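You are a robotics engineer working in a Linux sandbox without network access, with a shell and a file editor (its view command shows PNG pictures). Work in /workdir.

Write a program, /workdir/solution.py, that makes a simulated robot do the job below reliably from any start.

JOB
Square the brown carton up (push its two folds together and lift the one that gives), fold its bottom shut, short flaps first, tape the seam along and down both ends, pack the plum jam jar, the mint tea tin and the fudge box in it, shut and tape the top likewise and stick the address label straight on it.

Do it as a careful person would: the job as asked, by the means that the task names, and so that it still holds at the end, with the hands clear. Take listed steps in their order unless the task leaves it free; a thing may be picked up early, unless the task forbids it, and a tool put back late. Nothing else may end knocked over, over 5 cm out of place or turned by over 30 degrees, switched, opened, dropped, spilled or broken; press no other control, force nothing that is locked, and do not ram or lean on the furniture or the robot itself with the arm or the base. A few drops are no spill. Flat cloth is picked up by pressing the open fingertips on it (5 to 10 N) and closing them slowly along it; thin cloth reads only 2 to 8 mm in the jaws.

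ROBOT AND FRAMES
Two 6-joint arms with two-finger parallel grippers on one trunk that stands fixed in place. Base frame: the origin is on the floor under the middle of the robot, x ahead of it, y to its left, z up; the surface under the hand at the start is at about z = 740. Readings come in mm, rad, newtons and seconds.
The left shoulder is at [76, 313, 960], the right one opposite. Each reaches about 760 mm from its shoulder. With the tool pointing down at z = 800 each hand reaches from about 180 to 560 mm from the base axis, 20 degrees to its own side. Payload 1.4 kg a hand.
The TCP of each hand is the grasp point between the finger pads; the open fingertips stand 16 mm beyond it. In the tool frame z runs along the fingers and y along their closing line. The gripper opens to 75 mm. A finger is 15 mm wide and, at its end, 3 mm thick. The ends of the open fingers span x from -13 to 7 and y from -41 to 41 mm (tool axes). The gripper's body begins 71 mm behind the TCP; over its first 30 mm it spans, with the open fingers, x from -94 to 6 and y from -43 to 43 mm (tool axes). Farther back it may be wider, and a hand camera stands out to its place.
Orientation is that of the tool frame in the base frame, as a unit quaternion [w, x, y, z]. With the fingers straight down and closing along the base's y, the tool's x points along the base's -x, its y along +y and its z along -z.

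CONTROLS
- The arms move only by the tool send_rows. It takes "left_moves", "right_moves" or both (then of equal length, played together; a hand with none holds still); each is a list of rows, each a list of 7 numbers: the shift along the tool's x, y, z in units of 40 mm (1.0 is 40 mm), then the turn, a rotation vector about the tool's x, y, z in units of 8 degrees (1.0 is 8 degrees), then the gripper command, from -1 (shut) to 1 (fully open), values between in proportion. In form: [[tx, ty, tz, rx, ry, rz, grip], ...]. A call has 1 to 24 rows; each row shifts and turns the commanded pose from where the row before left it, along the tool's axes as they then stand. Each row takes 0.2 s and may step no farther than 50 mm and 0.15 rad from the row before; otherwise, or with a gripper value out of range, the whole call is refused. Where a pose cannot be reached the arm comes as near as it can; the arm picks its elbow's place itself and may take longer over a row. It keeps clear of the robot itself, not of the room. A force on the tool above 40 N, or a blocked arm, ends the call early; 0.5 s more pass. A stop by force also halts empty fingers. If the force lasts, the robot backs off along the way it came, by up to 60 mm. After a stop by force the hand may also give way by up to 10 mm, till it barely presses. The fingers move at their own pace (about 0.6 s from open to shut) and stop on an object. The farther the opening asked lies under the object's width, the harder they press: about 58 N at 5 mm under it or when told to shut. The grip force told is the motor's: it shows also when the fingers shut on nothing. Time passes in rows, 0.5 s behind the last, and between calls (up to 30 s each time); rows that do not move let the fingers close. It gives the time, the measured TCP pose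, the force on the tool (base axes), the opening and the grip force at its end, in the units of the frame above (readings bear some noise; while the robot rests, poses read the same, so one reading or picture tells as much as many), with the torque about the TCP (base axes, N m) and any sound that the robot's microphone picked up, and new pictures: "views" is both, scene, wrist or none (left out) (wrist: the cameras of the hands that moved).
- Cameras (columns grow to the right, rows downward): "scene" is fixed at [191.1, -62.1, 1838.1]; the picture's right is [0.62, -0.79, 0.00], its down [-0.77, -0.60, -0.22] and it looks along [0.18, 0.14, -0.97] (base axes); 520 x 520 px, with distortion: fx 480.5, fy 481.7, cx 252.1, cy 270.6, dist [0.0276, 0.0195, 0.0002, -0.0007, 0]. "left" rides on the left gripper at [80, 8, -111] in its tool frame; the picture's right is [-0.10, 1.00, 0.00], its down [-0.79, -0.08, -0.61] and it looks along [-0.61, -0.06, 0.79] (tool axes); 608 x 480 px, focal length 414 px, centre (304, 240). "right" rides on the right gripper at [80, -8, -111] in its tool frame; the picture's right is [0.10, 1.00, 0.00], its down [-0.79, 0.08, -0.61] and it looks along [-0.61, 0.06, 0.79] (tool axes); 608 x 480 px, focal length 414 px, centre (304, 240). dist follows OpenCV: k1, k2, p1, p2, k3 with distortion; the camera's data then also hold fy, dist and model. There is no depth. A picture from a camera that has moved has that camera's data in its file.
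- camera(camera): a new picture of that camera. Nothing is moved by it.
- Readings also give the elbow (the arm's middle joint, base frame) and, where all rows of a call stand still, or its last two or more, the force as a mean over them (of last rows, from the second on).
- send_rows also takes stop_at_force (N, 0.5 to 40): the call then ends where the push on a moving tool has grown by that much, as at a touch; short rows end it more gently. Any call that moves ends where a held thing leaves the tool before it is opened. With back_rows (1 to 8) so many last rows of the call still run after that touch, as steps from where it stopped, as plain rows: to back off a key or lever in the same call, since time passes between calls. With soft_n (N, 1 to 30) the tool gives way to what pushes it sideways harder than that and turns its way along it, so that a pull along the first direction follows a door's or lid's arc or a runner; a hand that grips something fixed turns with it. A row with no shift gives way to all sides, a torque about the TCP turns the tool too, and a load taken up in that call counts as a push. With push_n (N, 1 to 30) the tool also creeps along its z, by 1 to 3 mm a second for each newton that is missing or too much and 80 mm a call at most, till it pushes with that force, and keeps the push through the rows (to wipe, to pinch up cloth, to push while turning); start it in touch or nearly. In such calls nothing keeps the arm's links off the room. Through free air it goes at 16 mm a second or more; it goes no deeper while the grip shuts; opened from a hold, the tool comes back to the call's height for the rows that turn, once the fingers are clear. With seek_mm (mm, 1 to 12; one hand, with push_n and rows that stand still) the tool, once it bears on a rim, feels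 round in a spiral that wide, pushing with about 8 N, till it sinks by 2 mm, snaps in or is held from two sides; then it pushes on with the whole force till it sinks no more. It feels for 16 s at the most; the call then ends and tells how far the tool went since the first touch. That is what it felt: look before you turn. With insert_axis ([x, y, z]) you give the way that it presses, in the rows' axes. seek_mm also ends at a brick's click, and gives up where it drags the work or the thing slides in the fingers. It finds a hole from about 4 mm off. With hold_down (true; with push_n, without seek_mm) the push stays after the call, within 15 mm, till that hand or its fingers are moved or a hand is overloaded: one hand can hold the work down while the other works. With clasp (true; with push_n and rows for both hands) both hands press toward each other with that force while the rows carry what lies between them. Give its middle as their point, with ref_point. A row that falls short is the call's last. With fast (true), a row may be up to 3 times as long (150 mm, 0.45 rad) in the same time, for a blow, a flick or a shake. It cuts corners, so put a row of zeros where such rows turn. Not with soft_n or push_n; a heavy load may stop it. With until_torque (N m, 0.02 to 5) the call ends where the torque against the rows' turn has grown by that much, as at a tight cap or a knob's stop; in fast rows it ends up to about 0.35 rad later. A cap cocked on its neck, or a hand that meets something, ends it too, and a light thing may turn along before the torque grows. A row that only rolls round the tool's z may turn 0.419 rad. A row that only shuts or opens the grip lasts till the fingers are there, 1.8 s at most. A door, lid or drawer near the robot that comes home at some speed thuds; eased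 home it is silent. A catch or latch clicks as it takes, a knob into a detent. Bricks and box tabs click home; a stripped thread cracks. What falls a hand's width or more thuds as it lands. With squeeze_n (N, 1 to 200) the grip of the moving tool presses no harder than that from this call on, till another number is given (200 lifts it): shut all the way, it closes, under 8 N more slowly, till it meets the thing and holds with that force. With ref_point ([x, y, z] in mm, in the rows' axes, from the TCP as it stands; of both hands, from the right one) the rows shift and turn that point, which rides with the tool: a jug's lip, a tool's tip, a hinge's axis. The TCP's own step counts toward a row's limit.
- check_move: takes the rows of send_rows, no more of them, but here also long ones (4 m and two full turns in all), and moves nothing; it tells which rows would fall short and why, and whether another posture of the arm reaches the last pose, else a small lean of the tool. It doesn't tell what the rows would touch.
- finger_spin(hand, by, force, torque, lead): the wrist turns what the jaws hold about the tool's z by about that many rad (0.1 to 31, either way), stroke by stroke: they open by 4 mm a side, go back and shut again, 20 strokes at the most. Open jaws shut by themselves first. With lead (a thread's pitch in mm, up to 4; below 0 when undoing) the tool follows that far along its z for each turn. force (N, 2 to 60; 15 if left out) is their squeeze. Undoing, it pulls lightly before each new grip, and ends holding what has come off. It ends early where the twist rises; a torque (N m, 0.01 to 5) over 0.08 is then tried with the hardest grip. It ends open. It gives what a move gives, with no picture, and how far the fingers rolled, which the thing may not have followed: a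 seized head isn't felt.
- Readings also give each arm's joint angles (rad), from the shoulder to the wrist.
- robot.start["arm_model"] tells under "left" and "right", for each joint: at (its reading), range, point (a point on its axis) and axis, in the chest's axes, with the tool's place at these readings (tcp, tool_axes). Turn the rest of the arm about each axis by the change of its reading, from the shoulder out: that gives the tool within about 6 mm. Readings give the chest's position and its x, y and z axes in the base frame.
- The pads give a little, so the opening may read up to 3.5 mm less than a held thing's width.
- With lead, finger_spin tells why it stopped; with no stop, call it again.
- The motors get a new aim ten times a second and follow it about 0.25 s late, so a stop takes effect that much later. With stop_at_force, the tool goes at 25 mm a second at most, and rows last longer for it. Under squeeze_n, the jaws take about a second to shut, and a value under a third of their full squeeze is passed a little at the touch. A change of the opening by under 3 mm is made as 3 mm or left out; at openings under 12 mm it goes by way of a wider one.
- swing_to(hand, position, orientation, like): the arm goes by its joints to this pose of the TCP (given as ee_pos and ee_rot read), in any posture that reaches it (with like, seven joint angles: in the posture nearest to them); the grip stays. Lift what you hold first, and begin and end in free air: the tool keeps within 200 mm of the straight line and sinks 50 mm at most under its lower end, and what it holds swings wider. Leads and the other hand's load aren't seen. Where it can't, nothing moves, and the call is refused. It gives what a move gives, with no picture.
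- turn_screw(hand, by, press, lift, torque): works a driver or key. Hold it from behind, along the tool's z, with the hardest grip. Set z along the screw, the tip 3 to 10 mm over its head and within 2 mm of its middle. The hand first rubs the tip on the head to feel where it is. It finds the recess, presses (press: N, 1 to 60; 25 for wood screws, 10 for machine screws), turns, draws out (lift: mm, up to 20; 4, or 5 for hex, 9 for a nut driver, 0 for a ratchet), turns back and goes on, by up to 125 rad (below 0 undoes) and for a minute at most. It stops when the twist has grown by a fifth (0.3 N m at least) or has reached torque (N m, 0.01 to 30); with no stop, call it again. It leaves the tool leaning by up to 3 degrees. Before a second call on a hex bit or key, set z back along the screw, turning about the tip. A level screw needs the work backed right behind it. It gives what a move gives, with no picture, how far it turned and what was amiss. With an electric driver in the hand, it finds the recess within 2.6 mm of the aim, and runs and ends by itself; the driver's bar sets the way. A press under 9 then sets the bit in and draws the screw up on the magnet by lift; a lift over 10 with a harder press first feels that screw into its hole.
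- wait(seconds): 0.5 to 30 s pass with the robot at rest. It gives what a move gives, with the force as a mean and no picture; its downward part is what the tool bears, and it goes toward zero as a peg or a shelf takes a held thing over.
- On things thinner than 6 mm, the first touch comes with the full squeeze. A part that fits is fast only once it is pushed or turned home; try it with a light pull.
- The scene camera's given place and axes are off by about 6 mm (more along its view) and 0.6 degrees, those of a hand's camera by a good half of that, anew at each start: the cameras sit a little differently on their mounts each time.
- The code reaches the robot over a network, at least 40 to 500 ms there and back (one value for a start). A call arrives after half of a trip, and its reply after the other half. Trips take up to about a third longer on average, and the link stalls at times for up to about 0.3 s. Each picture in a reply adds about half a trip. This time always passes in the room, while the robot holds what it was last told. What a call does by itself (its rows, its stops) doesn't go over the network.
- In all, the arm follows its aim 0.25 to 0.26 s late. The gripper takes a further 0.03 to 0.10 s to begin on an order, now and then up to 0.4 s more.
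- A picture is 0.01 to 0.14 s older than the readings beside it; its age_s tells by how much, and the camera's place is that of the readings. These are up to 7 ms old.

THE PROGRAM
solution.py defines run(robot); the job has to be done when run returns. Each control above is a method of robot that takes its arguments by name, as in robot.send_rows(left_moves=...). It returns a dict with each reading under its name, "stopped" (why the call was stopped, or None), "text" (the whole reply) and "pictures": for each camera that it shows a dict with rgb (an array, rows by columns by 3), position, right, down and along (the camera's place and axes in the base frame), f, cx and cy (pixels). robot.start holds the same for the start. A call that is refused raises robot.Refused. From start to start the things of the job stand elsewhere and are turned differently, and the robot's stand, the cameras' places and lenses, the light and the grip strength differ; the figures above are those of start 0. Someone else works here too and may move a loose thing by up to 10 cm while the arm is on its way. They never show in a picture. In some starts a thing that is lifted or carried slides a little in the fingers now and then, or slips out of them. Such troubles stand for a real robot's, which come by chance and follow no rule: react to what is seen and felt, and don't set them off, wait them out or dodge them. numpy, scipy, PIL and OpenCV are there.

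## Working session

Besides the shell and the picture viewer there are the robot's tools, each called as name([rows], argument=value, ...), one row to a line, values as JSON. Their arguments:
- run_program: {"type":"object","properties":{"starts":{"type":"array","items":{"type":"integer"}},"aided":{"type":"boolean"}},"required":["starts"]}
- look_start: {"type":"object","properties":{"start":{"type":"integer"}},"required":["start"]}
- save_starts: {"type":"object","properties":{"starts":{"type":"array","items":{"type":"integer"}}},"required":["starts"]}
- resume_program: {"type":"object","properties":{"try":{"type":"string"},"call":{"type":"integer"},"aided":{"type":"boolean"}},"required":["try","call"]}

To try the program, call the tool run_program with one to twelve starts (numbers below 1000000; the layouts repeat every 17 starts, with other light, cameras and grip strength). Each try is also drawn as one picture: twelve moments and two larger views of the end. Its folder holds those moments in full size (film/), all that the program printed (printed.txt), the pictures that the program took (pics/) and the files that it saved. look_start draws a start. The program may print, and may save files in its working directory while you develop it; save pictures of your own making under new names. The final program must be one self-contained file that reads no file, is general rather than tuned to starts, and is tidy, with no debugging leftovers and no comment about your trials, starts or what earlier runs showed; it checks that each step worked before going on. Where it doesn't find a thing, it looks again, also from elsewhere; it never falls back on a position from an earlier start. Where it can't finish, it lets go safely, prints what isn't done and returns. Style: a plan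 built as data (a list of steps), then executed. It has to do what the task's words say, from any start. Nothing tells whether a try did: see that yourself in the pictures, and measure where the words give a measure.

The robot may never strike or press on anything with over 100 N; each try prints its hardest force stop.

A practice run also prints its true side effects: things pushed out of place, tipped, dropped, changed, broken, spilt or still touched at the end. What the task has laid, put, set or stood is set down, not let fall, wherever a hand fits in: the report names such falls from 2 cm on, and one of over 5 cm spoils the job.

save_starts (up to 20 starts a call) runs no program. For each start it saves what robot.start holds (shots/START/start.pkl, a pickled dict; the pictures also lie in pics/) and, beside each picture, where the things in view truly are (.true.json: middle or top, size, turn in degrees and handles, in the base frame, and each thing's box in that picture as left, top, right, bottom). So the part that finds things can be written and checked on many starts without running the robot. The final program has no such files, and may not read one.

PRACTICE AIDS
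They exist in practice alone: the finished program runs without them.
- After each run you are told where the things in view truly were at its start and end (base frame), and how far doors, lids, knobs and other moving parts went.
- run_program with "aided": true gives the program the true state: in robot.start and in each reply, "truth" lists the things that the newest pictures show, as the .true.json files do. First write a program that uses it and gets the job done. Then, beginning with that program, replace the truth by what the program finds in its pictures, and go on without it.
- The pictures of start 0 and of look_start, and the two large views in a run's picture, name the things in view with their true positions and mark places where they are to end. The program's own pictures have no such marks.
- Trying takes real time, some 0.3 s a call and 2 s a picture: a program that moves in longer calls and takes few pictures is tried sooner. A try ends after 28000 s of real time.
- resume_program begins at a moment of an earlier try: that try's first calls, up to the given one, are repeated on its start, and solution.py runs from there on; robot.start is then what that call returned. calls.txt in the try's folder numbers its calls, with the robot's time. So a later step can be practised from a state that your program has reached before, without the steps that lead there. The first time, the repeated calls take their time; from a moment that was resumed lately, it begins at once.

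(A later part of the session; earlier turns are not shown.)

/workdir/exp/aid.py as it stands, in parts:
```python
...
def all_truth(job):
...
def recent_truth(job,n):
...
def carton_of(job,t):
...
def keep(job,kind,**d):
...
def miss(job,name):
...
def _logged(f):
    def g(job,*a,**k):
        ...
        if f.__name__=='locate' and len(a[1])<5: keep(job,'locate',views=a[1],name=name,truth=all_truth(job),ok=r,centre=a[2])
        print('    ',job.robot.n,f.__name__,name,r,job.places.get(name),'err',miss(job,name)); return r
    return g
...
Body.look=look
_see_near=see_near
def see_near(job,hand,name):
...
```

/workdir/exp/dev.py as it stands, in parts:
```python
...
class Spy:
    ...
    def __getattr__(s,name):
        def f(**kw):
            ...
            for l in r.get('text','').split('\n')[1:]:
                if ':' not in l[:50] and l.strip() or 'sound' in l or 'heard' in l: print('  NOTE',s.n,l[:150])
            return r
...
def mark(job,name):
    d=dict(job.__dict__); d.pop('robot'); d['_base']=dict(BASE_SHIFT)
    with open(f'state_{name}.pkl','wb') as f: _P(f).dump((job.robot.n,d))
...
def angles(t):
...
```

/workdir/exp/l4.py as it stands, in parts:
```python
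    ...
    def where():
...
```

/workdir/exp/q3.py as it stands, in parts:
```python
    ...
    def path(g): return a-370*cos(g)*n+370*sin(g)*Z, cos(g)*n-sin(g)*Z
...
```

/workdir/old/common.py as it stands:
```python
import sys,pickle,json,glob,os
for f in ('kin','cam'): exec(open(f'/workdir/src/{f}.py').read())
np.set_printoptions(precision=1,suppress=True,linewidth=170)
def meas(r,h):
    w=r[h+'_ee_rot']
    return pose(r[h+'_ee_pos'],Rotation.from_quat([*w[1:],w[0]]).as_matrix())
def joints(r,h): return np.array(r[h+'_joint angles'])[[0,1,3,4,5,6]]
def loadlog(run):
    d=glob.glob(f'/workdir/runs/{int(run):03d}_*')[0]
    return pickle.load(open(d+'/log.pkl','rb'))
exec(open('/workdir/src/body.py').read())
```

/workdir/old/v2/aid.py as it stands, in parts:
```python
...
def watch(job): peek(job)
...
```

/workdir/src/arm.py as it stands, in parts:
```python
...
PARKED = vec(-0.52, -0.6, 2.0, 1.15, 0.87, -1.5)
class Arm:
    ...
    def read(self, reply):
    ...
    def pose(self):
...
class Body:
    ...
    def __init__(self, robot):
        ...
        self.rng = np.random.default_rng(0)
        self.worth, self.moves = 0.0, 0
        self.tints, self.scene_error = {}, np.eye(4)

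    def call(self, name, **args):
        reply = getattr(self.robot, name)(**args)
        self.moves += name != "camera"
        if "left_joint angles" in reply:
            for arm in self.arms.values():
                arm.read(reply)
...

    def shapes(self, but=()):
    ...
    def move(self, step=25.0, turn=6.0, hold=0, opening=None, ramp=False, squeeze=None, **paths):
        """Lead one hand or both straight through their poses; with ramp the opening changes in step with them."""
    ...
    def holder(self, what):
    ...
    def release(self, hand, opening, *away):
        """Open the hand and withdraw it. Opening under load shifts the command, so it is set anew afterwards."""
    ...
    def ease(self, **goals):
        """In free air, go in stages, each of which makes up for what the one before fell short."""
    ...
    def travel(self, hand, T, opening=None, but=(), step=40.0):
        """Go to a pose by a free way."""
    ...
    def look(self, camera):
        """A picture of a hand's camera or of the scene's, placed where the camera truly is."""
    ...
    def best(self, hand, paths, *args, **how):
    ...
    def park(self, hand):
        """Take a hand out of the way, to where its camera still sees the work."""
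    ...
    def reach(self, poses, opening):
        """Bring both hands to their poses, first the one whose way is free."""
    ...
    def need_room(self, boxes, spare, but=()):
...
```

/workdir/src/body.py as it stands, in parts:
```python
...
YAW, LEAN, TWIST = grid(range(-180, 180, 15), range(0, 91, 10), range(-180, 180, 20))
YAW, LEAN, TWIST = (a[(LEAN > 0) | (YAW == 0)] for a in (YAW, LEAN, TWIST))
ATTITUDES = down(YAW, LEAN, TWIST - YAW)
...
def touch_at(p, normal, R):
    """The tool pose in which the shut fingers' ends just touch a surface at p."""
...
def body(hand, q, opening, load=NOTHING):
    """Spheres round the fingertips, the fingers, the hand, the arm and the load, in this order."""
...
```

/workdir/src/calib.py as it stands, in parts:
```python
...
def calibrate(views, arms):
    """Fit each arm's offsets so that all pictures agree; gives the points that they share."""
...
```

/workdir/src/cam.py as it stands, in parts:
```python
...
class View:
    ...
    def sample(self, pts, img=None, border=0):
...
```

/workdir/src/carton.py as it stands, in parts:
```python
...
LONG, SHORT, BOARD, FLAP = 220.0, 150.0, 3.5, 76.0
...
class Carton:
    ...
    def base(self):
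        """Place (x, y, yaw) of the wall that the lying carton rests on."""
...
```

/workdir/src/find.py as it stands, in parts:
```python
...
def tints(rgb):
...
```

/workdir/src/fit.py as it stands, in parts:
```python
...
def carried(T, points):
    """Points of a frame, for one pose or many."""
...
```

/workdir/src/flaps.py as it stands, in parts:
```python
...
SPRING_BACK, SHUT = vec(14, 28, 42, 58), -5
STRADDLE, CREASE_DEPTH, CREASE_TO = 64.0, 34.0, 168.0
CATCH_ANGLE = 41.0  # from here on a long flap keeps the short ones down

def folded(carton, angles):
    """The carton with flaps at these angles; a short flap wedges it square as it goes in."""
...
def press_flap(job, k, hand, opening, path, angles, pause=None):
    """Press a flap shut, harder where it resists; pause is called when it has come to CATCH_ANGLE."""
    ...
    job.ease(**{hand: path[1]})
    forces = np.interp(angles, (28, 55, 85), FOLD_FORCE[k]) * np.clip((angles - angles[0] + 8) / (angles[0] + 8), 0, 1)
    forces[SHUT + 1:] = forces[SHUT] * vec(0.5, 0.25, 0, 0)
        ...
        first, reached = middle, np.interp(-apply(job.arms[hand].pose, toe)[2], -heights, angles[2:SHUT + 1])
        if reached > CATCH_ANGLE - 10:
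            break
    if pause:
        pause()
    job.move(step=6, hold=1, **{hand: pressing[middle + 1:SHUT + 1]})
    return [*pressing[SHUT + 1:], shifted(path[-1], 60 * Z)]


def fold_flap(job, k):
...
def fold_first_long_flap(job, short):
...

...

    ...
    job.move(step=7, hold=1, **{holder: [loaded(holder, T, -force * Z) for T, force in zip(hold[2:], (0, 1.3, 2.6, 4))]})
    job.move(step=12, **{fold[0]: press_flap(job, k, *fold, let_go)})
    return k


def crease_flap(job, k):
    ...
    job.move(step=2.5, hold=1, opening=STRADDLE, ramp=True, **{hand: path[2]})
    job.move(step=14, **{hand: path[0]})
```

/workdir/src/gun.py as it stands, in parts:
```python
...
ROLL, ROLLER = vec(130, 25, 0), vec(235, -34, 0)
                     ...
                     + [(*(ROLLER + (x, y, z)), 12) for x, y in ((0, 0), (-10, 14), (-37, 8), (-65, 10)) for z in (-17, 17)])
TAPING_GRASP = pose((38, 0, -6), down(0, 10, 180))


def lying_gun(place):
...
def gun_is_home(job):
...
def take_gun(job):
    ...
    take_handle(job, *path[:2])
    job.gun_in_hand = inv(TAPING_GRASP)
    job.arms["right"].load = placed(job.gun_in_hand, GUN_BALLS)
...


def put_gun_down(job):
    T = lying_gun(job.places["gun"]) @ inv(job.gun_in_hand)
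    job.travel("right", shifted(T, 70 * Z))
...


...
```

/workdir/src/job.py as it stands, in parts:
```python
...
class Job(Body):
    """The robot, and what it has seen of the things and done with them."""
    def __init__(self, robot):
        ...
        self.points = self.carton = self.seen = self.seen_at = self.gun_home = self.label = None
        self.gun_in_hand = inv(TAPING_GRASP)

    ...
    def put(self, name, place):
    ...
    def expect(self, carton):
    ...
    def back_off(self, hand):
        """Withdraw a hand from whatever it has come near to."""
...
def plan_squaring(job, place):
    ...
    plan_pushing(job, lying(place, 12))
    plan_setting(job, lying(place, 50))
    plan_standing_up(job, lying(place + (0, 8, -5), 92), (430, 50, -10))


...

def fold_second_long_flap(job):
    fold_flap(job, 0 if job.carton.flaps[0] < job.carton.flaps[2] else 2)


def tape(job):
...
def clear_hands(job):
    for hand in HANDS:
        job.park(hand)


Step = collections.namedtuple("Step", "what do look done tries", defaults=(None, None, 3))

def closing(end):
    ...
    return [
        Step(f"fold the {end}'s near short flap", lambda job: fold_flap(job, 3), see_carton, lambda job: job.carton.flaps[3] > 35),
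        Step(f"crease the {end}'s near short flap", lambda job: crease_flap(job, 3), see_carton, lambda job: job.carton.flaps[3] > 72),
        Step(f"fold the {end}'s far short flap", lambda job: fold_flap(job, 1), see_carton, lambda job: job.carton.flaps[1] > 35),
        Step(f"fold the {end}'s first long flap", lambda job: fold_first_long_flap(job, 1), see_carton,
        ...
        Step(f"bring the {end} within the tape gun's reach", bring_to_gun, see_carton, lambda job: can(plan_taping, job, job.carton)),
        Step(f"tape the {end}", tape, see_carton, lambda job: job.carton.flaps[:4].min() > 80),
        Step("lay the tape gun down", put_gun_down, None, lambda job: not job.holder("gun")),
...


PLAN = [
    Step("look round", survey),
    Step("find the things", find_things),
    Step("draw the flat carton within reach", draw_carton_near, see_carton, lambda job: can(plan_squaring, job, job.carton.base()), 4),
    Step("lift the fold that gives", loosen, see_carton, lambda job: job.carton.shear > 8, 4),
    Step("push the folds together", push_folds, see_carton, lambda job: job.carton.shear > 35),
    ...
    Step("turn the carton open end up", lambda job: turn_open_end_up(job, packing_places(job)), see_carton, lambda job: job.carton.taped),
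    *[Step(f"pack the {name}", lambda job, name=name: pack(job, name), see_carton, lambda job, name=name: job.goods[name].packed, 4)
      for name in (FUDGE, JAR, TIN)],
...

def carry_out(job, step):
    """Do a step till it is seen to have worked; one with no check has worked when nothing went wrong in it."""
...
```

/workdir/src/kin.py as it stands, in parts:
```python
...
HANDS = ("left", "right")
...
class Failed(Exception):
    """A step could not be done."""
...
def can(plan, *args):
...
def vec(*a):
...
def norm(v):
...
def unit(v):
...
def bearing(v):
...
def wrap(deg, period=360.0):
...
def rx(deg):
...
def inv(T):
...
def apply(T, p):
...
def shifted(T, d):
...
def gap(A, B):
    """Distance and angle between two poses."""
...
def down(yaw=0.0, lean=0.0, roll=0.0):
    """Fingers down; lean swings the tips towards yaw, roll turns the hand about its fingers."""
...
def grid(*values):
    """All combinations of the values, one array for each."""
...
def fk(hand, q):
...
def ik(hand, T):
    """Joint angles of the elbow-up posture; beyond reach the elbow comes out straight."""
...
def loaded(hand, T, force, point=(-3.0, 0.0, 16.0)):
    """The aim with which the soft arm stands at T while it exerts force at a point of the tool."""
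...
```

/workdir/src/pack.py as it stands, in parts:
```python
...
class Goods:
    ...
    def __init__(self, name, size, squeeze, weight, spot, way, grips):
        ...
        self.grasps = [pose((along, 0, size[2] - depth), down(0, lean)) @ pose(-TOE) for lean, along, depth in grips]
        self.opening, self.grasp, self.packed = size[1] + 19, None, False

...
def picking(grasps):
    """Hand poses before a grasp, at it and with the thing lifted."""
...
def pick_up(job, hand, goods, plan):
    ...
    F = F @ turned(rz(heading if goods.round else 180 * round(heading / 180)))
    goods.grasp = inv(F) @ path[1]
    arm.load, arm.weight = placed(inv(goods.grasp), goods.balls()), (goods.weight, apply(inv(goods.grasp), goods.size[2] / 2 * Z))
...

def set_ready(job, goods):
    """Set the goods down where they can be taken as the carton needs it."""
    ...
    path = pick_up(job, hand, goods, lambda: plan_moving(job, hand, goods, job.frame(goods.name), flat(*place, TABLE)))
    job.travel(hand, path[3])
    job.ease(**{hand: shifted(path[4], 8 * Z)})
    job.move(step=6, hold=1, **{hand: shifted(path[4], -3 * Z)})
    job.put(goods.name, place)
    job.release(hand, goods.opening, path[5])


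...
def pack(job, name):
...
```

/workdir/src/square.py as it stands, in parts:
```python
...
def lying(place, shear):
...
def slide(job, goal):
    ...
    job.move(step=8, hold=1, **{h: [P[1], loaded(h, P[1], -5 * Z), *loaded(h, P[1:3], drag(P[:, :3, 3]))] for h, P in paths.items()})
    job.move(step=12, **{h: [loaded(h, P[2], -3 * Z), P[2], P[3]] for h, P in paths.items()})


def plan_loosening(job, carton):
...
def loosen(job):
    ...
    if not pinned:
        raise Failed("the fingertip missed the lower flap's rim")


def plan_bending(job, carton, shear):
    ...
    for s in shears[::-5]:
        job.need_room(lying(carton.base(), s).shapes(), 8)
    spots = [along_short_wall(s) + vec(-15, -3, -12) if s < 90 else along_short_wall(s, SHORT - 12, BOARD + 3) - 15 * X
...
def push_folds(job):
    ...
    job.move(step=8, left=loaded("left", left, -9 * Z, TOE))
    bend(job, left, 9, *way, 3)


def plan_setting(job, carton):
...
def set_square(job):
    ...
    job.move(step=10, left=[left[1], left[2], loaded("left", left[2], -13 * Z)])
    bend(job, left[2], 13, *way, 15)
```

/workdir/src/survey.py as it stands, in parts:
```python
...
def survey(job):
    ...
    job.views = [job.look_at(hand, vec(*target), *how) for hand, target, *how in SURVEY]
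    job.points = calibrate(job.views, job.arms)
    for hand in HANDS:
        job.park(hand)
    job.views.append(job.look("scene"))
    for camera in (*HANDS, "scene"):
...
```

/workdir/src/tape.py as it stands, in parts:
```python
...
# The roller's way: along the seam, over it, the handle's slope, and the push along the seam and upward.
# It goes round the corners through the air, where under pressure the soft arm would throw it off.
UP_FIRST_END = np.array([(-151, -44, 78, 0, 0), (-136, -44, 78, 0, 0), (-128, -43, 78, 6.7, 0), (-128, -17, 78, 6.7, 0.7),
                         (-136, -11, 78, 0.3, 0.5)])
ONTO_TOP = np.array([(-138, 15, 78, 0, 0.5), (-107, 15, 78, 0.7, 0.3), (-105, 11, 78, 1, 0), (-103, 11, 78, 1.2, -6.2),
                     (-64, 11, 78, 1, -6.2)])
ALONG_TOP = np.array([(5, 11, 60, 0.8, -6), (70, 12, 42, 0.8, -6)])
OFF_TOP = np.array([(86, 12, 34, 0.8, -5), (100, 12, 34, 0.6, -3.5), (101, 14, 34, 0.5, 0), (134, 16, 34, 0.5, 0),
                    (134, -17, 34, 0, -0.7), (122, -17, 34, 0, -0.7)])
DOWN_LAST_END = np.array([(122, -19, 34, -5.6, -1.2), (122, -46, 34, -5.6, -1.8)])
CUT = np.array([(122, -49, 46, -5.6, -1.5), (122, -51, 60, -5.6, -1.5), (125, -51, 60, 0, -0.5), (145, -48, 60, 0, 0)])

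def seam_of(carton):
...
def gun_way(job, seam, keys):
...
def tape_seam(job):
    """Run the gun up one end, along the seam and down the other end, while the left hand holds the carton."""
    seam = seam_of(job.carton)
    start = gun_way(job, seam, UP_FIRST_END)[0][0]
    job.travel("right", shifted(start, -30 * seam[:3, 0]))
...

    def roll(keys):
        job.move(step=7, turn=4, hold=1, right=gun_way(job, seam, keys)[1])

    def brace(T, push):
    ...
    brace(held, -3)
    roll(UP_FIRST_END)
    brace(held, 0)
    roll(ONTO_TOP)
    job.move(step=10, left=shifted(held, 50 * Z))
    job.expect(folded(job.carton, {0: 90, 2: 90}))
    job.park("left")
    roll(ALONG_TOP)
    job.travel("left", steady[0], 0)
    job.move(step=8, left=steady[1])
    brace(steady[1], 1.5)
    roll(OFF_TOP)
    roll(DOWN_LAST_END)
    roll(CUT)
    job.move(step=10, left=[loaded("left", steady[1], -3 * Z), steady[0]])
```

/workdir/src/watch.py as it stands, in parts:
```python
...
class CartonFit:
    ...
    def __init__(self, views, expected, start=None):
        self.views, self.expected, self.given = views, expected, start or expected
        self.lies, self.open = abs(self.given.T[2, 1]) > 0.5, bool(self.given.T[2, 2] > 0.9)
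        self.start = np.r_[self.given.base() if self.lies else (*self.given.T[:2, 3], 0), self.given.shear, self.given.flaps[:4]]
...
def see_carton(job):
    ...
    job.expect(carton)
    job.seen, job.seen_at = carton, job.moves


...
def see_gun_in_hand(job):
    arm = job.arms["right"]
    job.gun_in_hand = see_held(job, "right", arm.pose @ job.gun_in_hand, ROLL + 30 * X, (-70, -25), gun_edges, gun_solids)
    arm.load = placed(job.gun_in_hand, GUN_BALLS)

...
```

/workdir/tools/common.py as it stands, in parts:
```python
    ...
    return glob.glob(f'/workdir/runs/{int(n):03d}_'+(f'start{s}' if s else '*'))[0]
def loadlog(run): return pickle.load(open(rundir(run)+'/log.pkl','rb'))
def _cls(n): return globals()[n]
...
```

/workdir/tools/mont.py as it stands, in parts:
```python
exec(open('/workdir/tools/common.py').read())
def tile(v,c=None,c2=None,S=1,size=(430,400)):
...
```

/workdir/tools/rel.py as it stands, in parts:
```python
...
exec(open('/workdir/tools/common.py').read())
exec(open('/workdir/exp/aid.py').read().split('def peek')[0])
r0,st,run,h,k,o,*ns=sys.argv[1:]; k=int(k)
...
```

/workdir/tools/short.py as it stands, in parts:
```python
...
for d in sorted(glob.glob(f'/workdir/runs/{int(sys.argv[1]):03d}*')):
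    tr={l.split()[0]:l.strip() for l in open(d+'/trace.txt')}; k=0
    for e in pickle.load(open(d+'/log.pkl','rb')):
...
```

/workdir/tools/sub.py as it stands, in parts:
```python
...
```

```bash
cd /workdir && tail -n 22 runs/094_start107/out.txt | cut -c1-200
```

```text
     gun off handle [7.1 0.4 7.5] centre [7.4 1.9 2.1] roller [ 7.7  3.9 -5.5]
  NOTE 243 heard: rip, rip
  NOTE 246 heard: rip, rip
  NOTE 247 heard: rip
  NOTE 250 heard: rip, rip, rip, rip
  NOTE 251 heard: rip
  NOTE 255 heard: rip
  NOTE 256 heard: snap, rip
  NOTE 257 heard: rip
  NOTE 258 heard: snap
     265 at [425 0 866] x[ 98 -22 -0] z[ 0 -0 100] sh90 fl[90 90 90 90 0 0 0 0]
== mark taped call 265 t 575.7 real 230
14 22 [-35  11]r [-8 11]r [-10  24] [ 6 25] [ 7 11]r [28 11]r [26 39] [26 72] [ 25 109]s [-40  29]
20 22 [-36  11]r [-11  11]r [-10  24] [12 22] [13 12]r [35 12]r [33 39] [32 71] [ 31 109]s [-38  28]
24 22 [-37  15]r [-13  15]r [-10  26]r [16 22] [15 16]r [36 16]r [37 39] [36 70] [ 36 108]s [-41  29]
28 22 [-38  16]r [-13  15]r [-11  24]r [19 20] [19 15]r [40 16]r [40 40]r [38 70] [ 39 108]s [-41  27]
32 22 [-39  15]r [-12  15]r [-13  30] [24 22] [23 16]r [43 15]r [44 43] [44 73] [ 43 108]s [-41  30]
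38 22 [-38  15]r [-12  16]r [-13  31] [29 23] [30 16]r [49 16]r [50 41] [49 71] [ 49 109]s [-41  32]
46 22 [-38  15]r [-12  15]r [-11  25] [37 22] [37 16]r [57 17]r [57 42] [57 71] [ 57 109]s [-40  28]
60 22 [-38  15]r [-11  15]r [-11  26] [52 22] [51 16]sr [71 16]r [71 45] [71 70] [ 70 110]s [-40  29]
14 35 [-37  14]r [-12  15]r [-10  35] [ 7 36] [ 5 16]r [27 16]r [25 43] [25 72] [ 25 109]s [-40  27]
14 50 [-37  15]r [-12  16]r [-8 49] [ 7 49] [ 6 15]r [26 16]r [25 47] [26 72] [ 26 109]s [-41  31]
```

```bash
cd /workdir && cat > exp/t4.py <<'E'

RESUME=[('91_106','14')]
def main(job):
    job.moves=0; job.seen=job.carton; job.seen_at=0; job._what='t'
    seam=seam_of(job.carton)
    job.travel('right',gun_way(job,seam,np.array([(-40,45,42,0,0)]))[0][0]); job.ease(right=gun_way(job,seam,np.array([(-40,25,42,0,0)]))[0][0])
    def roll(*keys,y=0,R=np.eye(3)):
        keys=np.array(keys,float); c=vec(keys[-1,0],y,keys[-1,1])
        n=job.robot.n; job.move(step=7,turn=4,hold=1,right=gun_way(job,seam@pose(c,R)@pose(-c+y*Y),keys)[1])
        p=apply(inv(seam)@job.arms['right'].pose@job.gun_in_hand,ROLLER)
        return ('%s%s'%(p.round().astype(int),''.join(w[0] for e in job.robot.log if e['n']>n for w in re.findall('rip|snap',e['r'].get('heard',''))))).replace('[ ','[').replace('  ',' ')
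    global print; P=print
    for g,y,a,b in [(20,6,0,0),(20,12,0,0),(20,20,0,0),(40,12,0,0),(35,0,4,-4),(-10,0,0,0),(-25,0,0,0)]:
        print=lambda *a: None
        roll((-40,20,42,0,0),(-40,12,42,.5,-1),(-39,12,42,.8,-6),R=rx(a)); o=[roll((-10,12,42,.8,-6),R=rx(a))]; roll((-10,24,42,.5,0),(g-10,24,42,.5,0),y=y,R=rx(b))
        o+=[roll((g-10,12,42,.5,-1),(g-10,12,42,.5,-6),y=y,R=rx(b)),roll((g+25,12,42,.8,-6),y=y,R=rx(b)),roll((g+25,110,42,0,0),(-40,30,42,0,0))[-2:]]
        print=P; print(g,y,a,b,*o)
    steady=plan_steadying(job,job.carton); roll((70,25,42,0,0))
    job.travel('left',steady[0],0); job.move(step=8,left=steady[1]); job.move(step=6,left=loaded('left',steady[1],1.5*seam[:3,0]-13*Z))
    for a,b,x0 in [(100,17,60),(100,17,50),(100,17,70),(106,10,60),(106,25,60),(94,10,60),(88,10,60),(106,35,60),(94,20,60),(100,10,60),(100,25,60)]:
        print=lambda *a: None
        roll((x0,20,42,0,0),(x0,12,42,.5,-1),(x0+1,12,42,.8,-6)); o=[roll((a-14,12,34,.8,-5),(a,12,34,.6,-3.5)),roll((a+1,20,34,.5,0),(136,22,34,.5,0),(136,-b,34,0,-.7))]
        o+=[roll((122,-b,34,0,-.7),(122,-b-1,34,-5.6,-1.2)),roll((122,-46,34,-5.6,-1.8)),roll(*CUT)[-2:]]; roll((145,25,42,0,0))
        print=P; print(a,b,x0,*o)
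    job.look('scene')
E
tools/b exp/t4.py
```

```text
resume 091_start106 call 288 749.9
```

resume_program(try="091_start106", call=288)

```text
start 106: the program ran to its end; ended at 1288 s after 155 calls; force stops 0; side effects: pk carton front bottom is still touched; pk gun is still touched; picture: runs/095_start106/film.png
truly, at the start (base frame, mm): brown carton middle [400.0, 92.0, 742.0], turned -92.0 degrees; plum jam jar middle [444.0, 467.0, 778.0], turned -49.0 degrees; brown carton inside top [356.0, 94.0, 818.0], turned -92.0 degrees; mint tea tin middle [513.0, 389.0, 779.0], turned -49.0 degrees; fudge box middle [416.0, 370.0, 764.0], turned -47.0 degrees; address label middle [465.0, -257.0, 815.0], turned -78.0 degrees; brown carton back bottom flap middle [306.0, -54.0, 751.0], turned to 0.0 degrees (shut 90.0, open 0.0); brown carton back wall middle [395.0, -58.0, 751.0], turned to 178.0 degrees (shut 90.0, open 0.0); brown carton front bottom flap middle [311.0, 95.0, 742.0], turned to 0.0 degrees (shut 90.0, open 0.0); brown carton left bottom flap middle [317.0, 130.0, 748.0], turned to 0.0 degrees (shut 90.0, open 0.0); brown carton left wall middle [402.0, 127.0, 748.0], turned to 2.0 degrees (shut 90.0, open 0.0); brown carton back top flap middle [483.0, -61.0, 751.0], turned to 0.0 degrees (shut 90.0, open 0.0); brown carton front top flap middle [489.0, 89.0, 742.0], turned to 0.0 degrees (shut 90.0, open 0.0); brown carton left top flap middle [486.0, 124.0, 748.0], turned to 0.0 degrees (shut 90.0, open 0.0); label feeder middle [490.0, -251.0, 777.0], turned -78.0 degrees; gift tray middle [450.0, 400.0, 746.0], turned -49.0 degrees
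truly, at the end (base frame, mm): brown carton middle [431.0, 105.0, 866.0], turned 169.0 degrees; plum jam jar middle [444.0, 467.0, 778.0], turned -49.0 degrees; brown carton inside top [416.0, 30.0, 911.0], turned 169.0 degrees; mint tea tin middle [513.0, 389.0, 779.0], turned -49.0 degrees; fudge box middle [416.0, 370.0, 764.0], turned -47.0 degrees; address label middle [465.0, -257.0, 815.0], turned -78.0 degrees; brown carton left bottom flap middle [489.0, 15.0, 913.0], turned to 90.0 degrees (shut 90.0, open 0.0); brown carton front bottom flap middle [424.0, 68.0, 917.0], turned to 90.3 degrees (shut 90.0, open 0.0); brown carton left wall middle [526.0, 8.0, 866.0], turned to 90.0 degrees (shut 90.0, open 0.0); brown carton back bottom flap middle [409.0, -8.0, 917.0], turned to 89.8 degrees (shut 90.0, open 0.0); blue tape gun middle [197.0, 66.0, 1067.0], turned -13.0 degrees; brown carton back wall middle [401.0, -46.0, 866.0], turned to 90.0 degrees (shut 90.0, open 0.0); brown carton right bottom flap middle [344.0, 44.0, 913.0], turned to 90.1 degrees (shut 90.0, open 0.0); brown carton left top flap middle [526.0, 8.0, 782.0], turned to 0.0 degrees (shut 90.0, open 0.0); brown carton right wall middle [306.0, 51.0, 866.0], turned to 90.0 degrees (shut 90.0, open 0.0); brown carton right top flap middle [306.0, 51.0, 782.0], turned to -0.0 degrees (shut 90.0, open 0.0)
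truly, parts that move: brown carton back bottom flap turns from 90 (shut) to 0 (open) degrees: 0 at the start, -4.7 to 90.3 on the way, 89.8 at the end; brown carton back wall turns from 90 (shut) to 0 (open) degrees: 178 at the start, 45 to 178 on the way, 90 at the end; brown carton front bottom flap turns from 90 (shut) to 0 (open) degrees: 0 at the start, 0 to 90.3 on the way, 90.3 at the end; brown carton left bottom flap turns from 90 (shut) to 0 (open) degrees: 0 at the start, 0 to 104.9 on the way, 90 at the end; brown carton left wall turns from 90 (shut) to 0 (open) degrees: 2 at the start, 2 to 135 on the way, 90 at the end; brown carton back top flap turns from 90 (shut) to 0 (open) degrees: 0 at the start, -0.9 to 8.6 on the way, 0.3 at the end; brown carton front top flap turns from 90 (shut) to 0 (open) degrees: 0 at the start, -4.4 to 2.6 on the way, 0.2 at the end; brown carton left top flap turns from 90 (shut) to 0 (open) degrees: 0 at the start, 0 to 0 on the way, 0 at the end
```

```bash
cd /workdir && tail -n 22 runs/095_start106/out.txt | cut -c1-200
```

```text
20 6 0 0 [-5 2 8]r [18 5 6]r [47 9 7]r ]s
20 12 0 0 [-6 1 7]r [20 13 6]r [47 16 7] ]s
20 20 0 0 [-6 5 7]r [18 17 7] [48 25 7] ]s
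40 12 0 0 [-6 4 7]r [37 11 7]r [68 16 9] ]s
35 0 4 -4 [-9 6 9]r [33 -2 7]r [65 1 9]r ]s
-10 0 0 0 [-4 4 6]r [-11 -1  7] [17 5 7]r rs
-25 0 0 0 [-6 4 7]r [-25 -1  6]r [3 4 7]r ]s
100 17 60 [99 2 9]r [136  4 -24] [117  9 -22]r [118  9 -50]r ]s
100 17 50 [100  1 14]r [136  5 -25] [123  7 -24]r [123  6 -54]r ]s
100 17 70 [99 -1 14]r [136  5 -24] [122  6 -23]r [121  6 -52]r ]s
106 10 60 [105  1 14]r [136  5 -16] [120  6 -16]r [122  7 -50]r ]s
106 25 60 [106  1 14]r [136  5 -33] [120  7 -32]sr [121  6 -52]r ]s
94 10 60 [93 0 13]r [136  6 -17] [120  8 -17]r [120  6 -52]r ]s
88 10 60 [90 -2 14] [135  6 -18] [119  9 -17]sr [120  6 -53]r ]s
106 35 60 [105  0 13]r [135  6 -42] [120  8 -43]sr [119  7 -51] ]s
94 20 60 [94 2 13]r [135  6 -26] [119  8 -27]sr [119  8 -54]r ]s
100 10 60 [99 2 13]rr [136  4 -17] [119  9 -17]r [120  8 -52]r ]s
100 25 60 [98 1 13]rr [136  6 -33] [118  8 -31]sr [119  8 -52]r ]s
```

```bash
cd /workdir && cat > /tmp/a.py <<'E'
exec(open('/workdir/tools/common.py').read())
for d in sorted(glob.glob('/workdir/runs/09[01]*')+glob.glob('/workdir/runs/087*')):
    tr=[l.split() for l in open(d+'/trace.txt')]; L={e['n']:e for e in pickle.load(open(d+'/log.pkl','rb'))}
    run=d.split('/')[-1].replace('start','')
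    for a,b in (('13','14'),('26','27')):
        if not os.path.exists(d+f'/state_{b}.pkl'): continue
        job=offline(run,b); n1=_U(open(d+f'/state_{b}.pkl','rb')).load()[0]; seam=seam_of(job.carton); o=[]
        for t in tr:
            if t[1].startswith('roll') and n1-40<int(t[0])<n1:
                r=L[int(t[0])]['r']; p=apply(inv(seam)@fk('right',joints(r,'right')+job.arms['right'].offset)@job.gun_in_hand,ROLLER)
                o.append('%d,%d,%d%s'%(*p.round(),'S'*('snap' in r.get('heard',''))))
        print(run,b,' | '.join(o))
E
python3 /tmp/a.py
```

```text
087_6 14 -121,5,-15 | -140,1,-3 | -66,3,11 | -56,4,10 | 22,3,8 | 71,6,9 | 130,2,-15 | 123,-2,-15 | 120,-1,-42 | 140,-5,-40S | 140,-5,-40
090_6 27 -119,3,-16 | -138,-2,3 | -74,-1,10 | -52,-1,10 | 26,-2,8 | 76,-2,8 | 138,-4,0 | 125,-5,-18 | 121,-3,-44 | 139,-9,-42S | 145,-10,-40
091_105 14 -124,9,-15 | -137,6,-9 | -63,5,10 | -58,5,10 | 23,-1,13 | 67,1,13 | 86,2,14
091_106 14 -120,5,-15 | -135,3,-7 | -62,2,9 | -52,3,10 | 22,2,8 | 72,3,8 | 133,1,-20 | 123,0,-20 | 119,4,-48 | 139,-2,-45S | 143,-2,-45
091_107 14 -120,5,-14 | -136,2,-3 | -65,3,11 | -52,4,11 | 21,4,11 | 69,6,12 | 129,6,-17 | 126,0,-17 | 122,-2,-42S | 137,-1,-42S | 139,1,-42
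091_112 14 -119,5,-15 | -135,3,-5 | -64,3,11 | -53,4,10 | 23,1,10 | 71,3,10 | 132,5,-23 | 122,3,-22 | 120,5,-48S | 142,-1,-45S | 142,-1,-45
```

```bash
cd /workdir && cp -r src old/v3 && cat > /tmp/e.py <<'E'
exec(open('/workdir/tools/sub.py').read())
sub('src/arm.py','self.worth, self.moves = 0.0, 0','self.worth, self.moves, self.sounds = 0.0, 0, []',
'''        self.moves += name != "camera"
''','''        self.moves += name != "camera"
        self.sounds += re.findall(r"\\w+", reply.get("heard") or "")
''')
sub('src/tape.py','''where under pressure the soft arm would throw it off.
''','''where under pressure the soft arm would throw it off;
# the strip breaks if more than 30 mm round a corner are left out.
''','(-128, -17, 78, 6.7, 0.7),\n                         (-136, -11, 78, 0.3, 0.5)])','(-128, -14, 78, 6.7, 0.7),\n                         (-136, -10, 78, 0.3, 0.5)])',
'(-107, 15, 78, 0.7, 0.3), (-105, 11, 78, 1, 0), (-103, 11, 78, 1.2, -6.2)','(-108, 15, 78, 0.7, 0.3), (-106, 11, 78, 1, 0), (-104, 11, 78, 1.2, -6.2)',
'''(86, 12, 34, 0.8, -5), (100, 12, 34, 0.6, -3.5), (101, 14, 34, 0.5, 0), (134, 16, 34, 0.5, 0),
                    (134, -17, 34, 0, -0.7), (122, -17, 34, 0, -0.7)])''','''(86, 12, 34, 0.8, -5), (107, 12, 34, 0.6, -3), (108, 14, 34, 0.5, 0), (135, 16, 34, 0.5, 0),
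                    (135, -11, 34, 0, -0.7), (122, -11, 34, 0, -0.7)])''','(122, -19, 34, -5.6, -1.2)','(122, -13, 34, -5.6, -1.2)',
'''    def roll(keys):
        job.move(step=7, turn=4, hold=1, right=gun_way(job, seam, keys)[1])
''','''    def roll(keys, higher=0.0):
        job.sounds = []
        job.move(step=7, turn=4, hold=1, right=gun_way(job, shifted(seam, higher * Z), keys)[1])
        return job.sounds[:]
''','''    roll(UP_FIRST_END)
    brace(held, 0)
    roll(ONTO_TOP)
''','''    sounds = [roll(UP_FIRST_END)]
    brace(held, 0)
    sounds.append(roll(ONTO_TOP))
''','''    roll(ALONG_TOP)
''','''    sounds.append(roll(ALONG_TOP))
    higher = np.clip(apply(inv(seam) @ job.arms["right"].pose @ job.gun_in_hand, ROLLER)[2] - PRESSED_ROLLER, -8, 8)
''','''    roll(OFF_TOP)
    roll(DOWN_LAST_END)
    roll(CUT)
    job.move(step=10, left=[loaded("left", steady[1], -3 * Z), steady[0]])
''','''    sounds.append(roll(np.vstack([OFF_TOP, DOWN_LAST_END[:1]]), higher))
    sounds.append(roll(DOWN_LAST_END[1:], higher))
    roll(CUT, higher)
    job.move(step=10, left=[loaded("left", steady[1], -3 * Z), steady[0]])
    if any("snap" in heard for heard in sounds) or not all("rip" in sounds[k] for k in (0, 2, 4)):
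        raise Failed("the strip did not run in one piece")
    job.strip_laid = True
''','CUT = np.array(','PRESSED_ROLLER = 10.0\nCUT = np.array(',
'''    seam = seam_of(job.carton)
    start =''','''    seam, job.strip_laid = seam_of(job.carton), False
    start =''')
sub('src/square.py','''P[2], P[3]] for h, P in paths.items()})
''','''P[2], P[3]] for h, P in paths.items()})
    job.expect(lying(goal, 2))
''','''lower flap's rim")
''','''lower flap's rim")
    job.expect(lying(job.carton.base(), 14))
''','job.need_room(lying(carton.base(), s).shapes(), 8)','job.need_room(lying(carton.base(), s).shapes(), 2)',
'''*way, 3)
''','''*way, 3)
    job.expect(lying(job.carton.base(), 52))
''','''*way, 15)
''','''*way, 15)
    job.expect(lying(job.carton.base(), 90))
''')
sub('src/flaps.py','/ (angles[0] + 8), 0, 1)','/ (max(angles[0], 0) + 8), 0, 1)','''        if reached > CATCH_ANGLE - 10:
            break
''','''        if reached > CATCH_ANGLE - 10:
            break
    if reached < CATCH_ANGLE - 22:
        job.move(step=10, **{hand: [*pressing[middle:1:-1], path[1], path[0]]})
        raise Failed("the flap does not give")
''','''pressing[middle + 1:SHUT + 1]})
''','''pressing[middle + 1:SHUT + 1]})
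    job.expect(folded(job.carton, {k: HALF_SHUT}))
''','''    job.move(step=12, **{fold[0]: press_flap(job, k, *fold, let_go)})
    return k
''','''    job.move(step=12, **{fold[0]: press_flap(job, k, *fold, let_go)})
    job.expect(folded(job.carton, {short: 84}))
''','''    job.move(step=14, **{hand: path[0]})
''','''    job.move(step=14, **{hand: path[0]})
    job.expect(folded(job.carton, {k: 88}))


def plan_spreading(job, carton, bend):
    """Each hand's way from within against the long flap on its side, and the direction in which it pushes."""
    ways = {}
    for hand, k in zip(HANDS, (2, 0) if carton.T[1, 1] > 0 else (0, 2)):
        stages = [folded(carton, {k: carton.flaps[k] + a}) for a in (12, 12, 0, -bend / 2, -bend)]
        faces = np.array([c.frames()[4 + k] for c in stages])
        along, n = grid((-40, 0, 40), np.flatnonzero(LEAN <= 50))
        spots = carried(faces, np.c_[along, 0 * along, 0 * along + FLAP - 18]).swapaxes(0, 1)
        paths = touch_at(spots + np.outer((55, 0, 0, 0, 0), Z), faces[:, :3, 1], ATTITUDES[n.astype(int), None])
        other = body("left", ik("left", ways["left"][0]), 0).reshape(-1, 4) if ways else None
        ways[hand] = job.best(hand, paths, 0, abs(along) / 60, also=[c.shapes() for c in (carton, carton, *stages[2:])], other=other,
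                              but=("carton",) if ways else ("arm", "carton")), -carton.frames()[k, :3, 1]
    return ways


def spread_long_flaps(job):
    """Bend both long flaps outward at once, so that the pushes cancel; one that leans in bars the short flaps' way."""
    lean = max(job.carton.flaps[[0, 2]].max(), 3)
    ways = plan_spreading(job, job.carton, 14 + 1.8 * lean)
    job.reach({h: P[0] for h, (P, _) in ways.items()}, 0)
    job.ease(**{h: P[1] for h, (P, _) in ways.items()})
    pushing = {h: loaded(h, P[2:], np.outer((0, 5, 6), out)) for h, (P, out) in ways.items()}
    job.move(step=6, hold=4, **pushing)
    job.move(step=10, **{h: [*pushing[h][1::-1], *P[1::-1]] for h, (P, _) in ways.items()})
    job.expect(folded(job.carton, {k: job.carton.flaps[k] - lean - 2 for k in (0, 2)}))
''','CATCH_ANGLE = 41.0 ','HALF_SHUT = 49.0\nCATCH_ANGLE = 41.0 ')
sub('src/survey.py','''    job.points = calibrate(job.views, job.arms)
    for hand in HANDS:
        job.park(hand)
''','''    for hand in HANDS:
        job.park(hand)
    job.views += [job.look(hand) for hand in HANDS]
    job.points = calibrate(job.views, job.arms)
''')
sub('src/watch.py','bool(self.given.T[2, 2] > 0.9)','bool(self.given.T[2, 2] > 0.9 and expected.flaps[:4].min() < 80)',
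'''    job.seen, job.seen_at = carton, job.moves
''','''    job.seen, job.seen_at, job.views = carton, job.moves, views


def tape_shows(job):
    """Whether the board is more orange on both sides of the seam, all along it, than farther out."""
    spots = apply(seam_of(job.carton), np.array([[(x, y, 0) for x in range(-90, 91, 10)] for y in (-7, 7, -52, 52)]))
    blues = np.array([view.sample(spots, np.where(view.mask, tints(view.rgb)[..., 1], np.nan), np.nan) for view in job.views
                      if unit(view.T[:3, 3] - spots[0, 9])[2] > 0.5])
    less_blue = blues[:, 2:] - blues[:, :2] > 0.09
    return less_blue.any(0).mean(1).min() > 0.8


def see_tape(job):
    see_carton(job)
    if job.carton.flaps[:4].min() > 80 and not tape_shows(job):
        job.strip_laid = False
        job.expect(folded(job.carton, {0: HALF_SHUT, 2: HALF_SHUT}))
        see_carton(job)
''','''    job.gun_in_hand = see_held(job, "right", arm.pose @ job.gun_in_hand, ROLL + 30 * X, (-70, -25), gun_edges, gun_solids)
''','''    held = see_held(job, "right", arm.pose @ GUN_AS_TAKEN, ROLL + 30 * X, (-70, -25), gun_edges, gun_solids)
    job.gun_in_hand = held if norm(apply(held, ROLLER) - apply(GUN_AS_TAKEN, ROLLER)) > 7 else GUN_AS_TAKEN
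''')
sub('src/gun.py','''down(0, 10, 180))
''','''down(0, 10, 180))
GUN_AS_TAKEN = inv(TAPING_GRASP) @ pose((5, 0, 4.5))  # the pads draw the handle in a little
''','job.gun_in_hand = inv(TAPING_GRASP)','job.gun_in_hand = GUN_AS_TAKEN','T = lying_gun(job.places["gun"]) @ inv(job.gun_in_hand)','T = lying_gun(job.places["gun"]) @ pose(4.5 * Z) @ inv(job.gun_in_hand)')
sub('src/job.py','self.gun_in_hand = inv(TAPING_GRASP)','self.gun_in_hand, self.strip_laid = GUN_AS_TAKEN, False',
'plan_setting(job, lying(place, 50))','plan_setting(job, lying(place + (7, 9, 0), 50))',
'''def fold_second_long_flap(job):''','''def make_way(job):
    if job.carton.flaps[[0, 2]].max() > 4.5:
        spread_long_flaps(job)


def fold_short_flap(job, k):
    if not can(fold_flap, job, k):
        see_carton(job)
        spread_long_flaps(job)
        see_carton(job)
        fold_flap(job, k)


def fold_second_long_flap(job):''','lambda job: fold_flap(job, 3)','lambda job: fold_short_flap(job, 3)','lambda job: fold_flap(job, 1)','lambda job: fold_short_flap(job, 1)',
'tape, see_carton, lambda job: job.carton.flaps[:4].min() > 80)','tape, see_tape, lambda job: job.strip_laid)',
'''    *[Step(f"pack''','''    Step("spread flaps that lean in", make_way, see_carton, lambda job: True),
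    *[Step(f"pack''',
'''    for hand in HANDS:
        job.park(hand)


Step''','''    for hand in HANDS * 3:
        if not can(job.park, hand):
            can(job.back_off, hand)


Step''')
s=open('/workdir/src/job.py').read(); s=s[:s.index('def carry_out')]+'''def attempt(job, what, action):
    """Gives what went wrong, if anything did."""
    try:
        action(job)
    except (Failed, job.robot.Refused) as error:
        print(f"trouble as I {what}: {error}")
        for hand in HANDS:
            with contextlib.suppress(Failed, job.robot.Refused):
                job.back_off(hand)
        return str(error)
    return None


def carry_out(job, step):
    """Do a step till it is seen to have worked; one with no check has worked when nothing went wrong in it."""
    for _ in range(step.tries):
        trouble = attempt(job, step.what, step.do)
        if step.look and all(attempt(job, "look at the work", step.look) for _ in range(2)):
            raise Failed("I cannot see how the work stands")
        if step.done(job) if step.done else not trouble:
            return
    raise Failed(trouble or "it did not work")


def leave_off(job):
    """Set down what the hands hold and take them away."""
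    for hand in HANDS:
        held = job.arms[hand].holds
        if held in job.goods:
            attempt(job, "set the goods back", lambda job: set_back(job, hand, job.goods[held]))
        elif held:
            attempt(job, f"put the {held} down", put_gun_down if held == "gun" else lay_label)
    if job.gun_home is not None and not job.holder("gun") and not gun_is_home(job):
        attempt(job, "put the tape gun back", put_gun_back)
    attempt(job, "take the hands away", clear_hands)


def run(robot):
    job = Job(robot)
    for n, step in enumerate(PLAN):
        try:
            carry_out(job, step)
        except Failed as error:
            leave_off(job)
            print(f"I could not {step.what}: {error}. Not done: {'; '.join(left.what for left in PLAN[n:])}.")
            return
    print("The carton is packed, taped and labelled.")
'''
open('/workdir/src/job.py','w').write(s)
sub('src/pack.py','''    job.travel(hand, path[3])
    job.ease(**{hand: shifted(path[4], 8 * Z)})
    job.move(step=6, hold=1, **{hand: shifted(path[4], -3 * Z)})
    job.put(goods.name, place)
    job.release(hand, goods.opening, path[5])
''','''    set_down(job, hand, goods, path[3:], place)
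''','''def set_ready(job, goods):''','''def set_down(job, hand, goods, path, place):
    job.travel(hand, path[0])
    job.ease(**{hand: shifted(path[1], 8 * Z)})
    job.move(step=6, hold=1, **{hand: shifted(path[1], -3 * Z)})
    job.put(goods.name, place)
    job.release(hand, goods.opening, path[2])


def set_back(job, hand, goods):
    set_down(job, hand, goods, picking(goods.taken_at @ goods.grasp)[::-1], job.places[goods.name])


def set_ready(job, goods):''','goods.grasp = inv(F) @ path[1]','goods.taken_at, goods.grasp = F, inv(F) @ path[1]','self.opening, self.grasp, self.packed = size[1] + 19, None, False','self.opening, self.taken_at, self.grasp, self.packed = size[1] + 19, None, None, False')
s=open('/workdir/exp/aid.py').read(); s=s[:s.index('_see_near=see_near')]+'''_see_carton,_see_gun,_see_goods,_shows=see_carton,see_gun_in_hand,see_goods_in_hand,tape_shows
def see_carton(job):
    if job.seen is job.carton and job.seen_at==job.moves: return
    e,n0,before=job.carton,job.robot.n,job.seen
    try: _see_carton(job)
    except Failed: keep(job,'lost',views=job.robot.views,expected=e,seen=before,truth=recent_truth(job,job.robot.n-n0)); raise
    t=recent_truth(job,job.robot.n-n0); c=job.carton; o=''; true=None
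    try:
        true=carton_of(job,t); d=(c.T[:3,3]-true.T[:3,3]); o=' | err %.0f %.0f° sh%.0f fl%s'%(norm(d),gap(c.T,true.T)[1],c.shear-true.shear,(c.flaps-true.flaps)[:4].astype(int))
        if norm(d)<3.5 and gap(c.T,true.T)[1]<2 and abs(c.shear-true.shear)<4 and abs(c.flaps-true.flaps)[:4].max()<6: o=''
    except Exception: pass
    keep(job,'carton',views=job.views,expected=e,seen=before,found=c,true=true,truth=t,holds=job.arms['right'].holds)
    print('    ',job.robot.n,' '.join(f"{c.T[:3,3].round()} y{wrap(bearing(c.T[:,1])-90,180):.0f} sh{c.shear:.0f} {c.flaps[:4].astype(int)}{o}".replace('.','').split()))
    for n,g in job.goods.items():
        if g.packed and n in t and n in job._what: print('      ',n,apply(inv(c.T),t[n]['centre']),'tilt',t[n].get('tilt'))
def tape_shows(job):
    r=_shows(job)
    if not r: print('     tape does not show')
    return r
def see_gun_in_hand(job):
    T=job.arms['right'].pose; n0=job.robot.n; _see_gun(job); G=T@job.gun_in_hand; t=recent_truth(job,job.robot.n-n0).get('blue tape gun')
    keep(job,'gunheld',views=job.robot.views[-3:],G=G,T=T,truth=t,carton=job.carton)
    if t:
        h,c=apply(inv(G),t['handles'][0][:3]),apply(inv(G),t['centre'])-(93.5,16,0); print('     gun',apply(inv(GUN_AS_TAKEN)@job.gun_in_hand,ROLLER)-ROLLER,'err',c+(c-h)*1.4)
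def see_goods_in_hand(job,hand,goods):
    T=job.arms[hand].pose; n0=job.robot.n; F0=T@inv(goods.grasp); _see_goods(job,hand,goods); F=T@inv(goods.grasp); t=recent_truth(job,job.robot.n-n0).get(goods.name)
    keep(job,'goodsheld',views=job.robot.views[-2:],name=goods.name,F=F0,found=F,T=T,truth=t,carton=job.carton); m=goods.size[2]/2*Z
    if t: print('     held',apply(inv(F0)@F,m)-m,'err',apply(inv(F),t['centre'])-m,'tilt',t.get('tilt'),round(np.degrees(np.arccos(F[2,2]))),'w',job.arms[hand].width)
def main(job):
    first=getattr(job,'_next',0); job.sounds=[]
    for n,step in list(enumerate(PLAN))[first:globals().get('LAST',99)]:
        if step.look and step.look.__name__=='see_carton': step=step._replace(look=see_carton)
        job._what=step.what; n0=job.robot.n; print(f'-- {n} {step.what}')
        try: carry_out(job,step)
        except Failed as e: print('GAVE UP',e); leave_off(job); return
        job._next=n+1
        if n==1: keep(job,'survey',points=job.points,truth=all_truth(job))
        if job.robot.n>n0: mark(job,str(n+1))
    print('DONE')
JOB=Job
'''
s=s.replace("print('    ',job.robot.n,f.__name__,name,r,job.places.get(name),'err',miss(job,name)); return r","e=miss(job,name)\n        if not r or len(e) and abs(e).max()>4: print('    ',job.robot.n,f.__name__,name,r,job.places.get(name),'err',e)\n        return r")
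open('/workdir/exp/aid.py','w').write(s)
sub('exp/dev.py',"or 'heard' in l: print","or 'heard' in l and not re.fullmatch('heard: (rip,? ?)+',l.strip()): print","d.pop('robot');","d.pop('robot'); d['views']=d['views'] if name=='1' else [];")
E
python3 /tmp/e.py && tools/b exp/all.py && cat src/calib.py | sed -n 60,140p
```

```text
def fingertip_pixels(views):
    """Where the open fingers end: they are dark in every picture, the background is not."""
    bright = np.sort([v.rgb.max(2) for v in views], 0)[-2].astype(np.float32)
    bright, tips = cv2.GaussianBlur(bright, (0, 0), 0.7), []
    for u, v in views[0].project(apply(views[0].T @ inv(views[0].held), SEEN_TIPS)).astype(int):
        patch = cv2.resize(bright[v - 40:v + 45, u - 45:u + 45], None, fx=4, fy=4)
        dark = patch < (np.percentile(patch, 3) + np.median(patch[:120])) / 2 + 5
        _, labels = cv2.connectedComponents(dark.astype(np.uint8))
        rows, cols = np.nonzero(labels == np.bincount(labels[-1][dark[-1]], minlength=1).argmax())
        end = rows < rows.min() + 8
        tips.append((u - 45 + (cols[end].mean() - 1.5) / 4, v - 40 + (rows.min() - 1.5) / 4))
    return np.array(tips)


def calibrate(views, arms):
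    """Fit each arm's offsets so that all pictures agree; gives the points that they share."""
    tracks = feature_tracks(views)
    if len(tracks) < 300:
        raise Failed("the pictures share too little to calibrate the arms")
    side = np.array([HANDS.index(v.hand) for v in views])
    readings, held, K = np.array([v.reading for v in views]), np.array([v.held for v in views]), views[0].K
    point, view = np.unique(tracks[:, 0], return_inverse=True)[1], tracks[:, 1].astype(int)
    rays = np.c_[(tracks[:, 2:] + 0.5 - K[:2, 2]) / K[0, 0], np.ones(len(tracks))]
    tips = [(fingertip_pixels([v for v in views if v.hand == h]) + 0.5 - K[:2, 2]) / K[0, 0] for h in HANDS]
    rest = [ik(h, pose(arm_base(h) + vec(300, 0, -50), FINGERS_DOWN)) for h in HANDS]
    spread = np.r_[DOUBT, DOUBT, np.full(6 * len(views), PLAY)]

    def unpack(x):
        own, play = (x * spread)[:30].reshape(2, 15), (x * spread)[30:].reshape(-1, 6)
        offsets, mounts = np.radians(own[:, :6]), pose(own[:, 6:9], from_rotvec(own[:, 9:12]))
        shifts = own[:, 12:] + [(fk(h, q) - fk(h, q + o))[:3, 3] + 3 * Z for h, q, o in zip(HANDS, rest, offsets)]
        q = readings + offsets[side] + np.radians(play)
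        tools = [shifted(fk(h, q), shift - BASE_SHIFT[h]) for h, shift in zip(HANDS, shifts)]
        return offsets, mounts, shifts, np.where(side[:, None, None], tools[1], tools[0]) @ held @ mounts[side]

    def misses(x):
        _, mounts, _, cameras = unpack(x)
        P, miss = triangulate(cameras, point, view, rays)
        seen = [apply(inv(held[side == k][0] @ mounts[k]), SEEN_TIPS) for k in (0, 1)]
        fingers = np.vstack([c[:, :2] / c[:, 2:] - t for c, t in zip(seen, tips)])
        return np.r_[miss.ravel() / 0.0012, fingers.ravel() / 0.003], P, miss

    x = np.zeros(len(spread))
    for n, scale in enumerate((20, 10, 6, 4, 3, 2, 2, 2)):
        free = np.eye(len(x))[:30 if n < 4 else None]
        e = misses(x)[0]
        w = 1 / np.sqrt(1 + (e / scale) ** 2)
        J = np.array([(misses(x + 1e-3 * d)[0] - e) * w for d in free]) / 1e-3
        x = x - np.linalg.solve(J @ J.T + np.eye(len(free)), J @ (e * w) + free @ x) @ free
    _, P, miss = misses(x)
    if np.median(norm(miss)) > 0.002:
        raise Failed("the arms' pictures do not agree")
    offsets, mounts, shifts, cameras = unpack(x)
    for k, h in enumerate(HANDS):
        arms[h].recalibrate(offsets[k], mounts[k], shifts[k])
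    for v, T in zip(views, cameras):
        v.T = T
    return P[np.bincount(point, norm(miss)) / np.bincount(point) < 0.002]
```

```bash
cd /workdir && python3 - <<'E'
exec(open('/workdir/tools/sub.py').read())
sub('src/survey.py','''        job.park(hand)
    job.views += [job.look(hand) for hand in HANDS]
''','''        job.travel(hand, fk(hand, PARKED))
    job.views += [job.look(hand) for hand in HANDS]
''')
E
tools/b exp/all.py; OMP_NUM_THREADS=1 python3 - <<'E'
exec(open('/workdir/tools/common.py').read())
job=offline('91_106','18' if os.path.exists(rundir('91_106')+'/state_18.pkl') else '17')
t=time.time(); print(why(job,plan_spreading,job.carton,25),time.time()-t)
for f in sorted(glob.glob('/workdir/runs/091*/data/*_carton.pkl')):
    d=load(f)
    if d['step'].startswith(('tape the','bring the')): job.carton=d['true']; job.views=d['views']; print(f[18:26],d['step'][:5],tape_shows(job),end='; ')
E
```

```text
-2.3 0.32872605323791504
start105 tape  True; start106 tape  True; start107 tape  True; start112 tape  True; 
```

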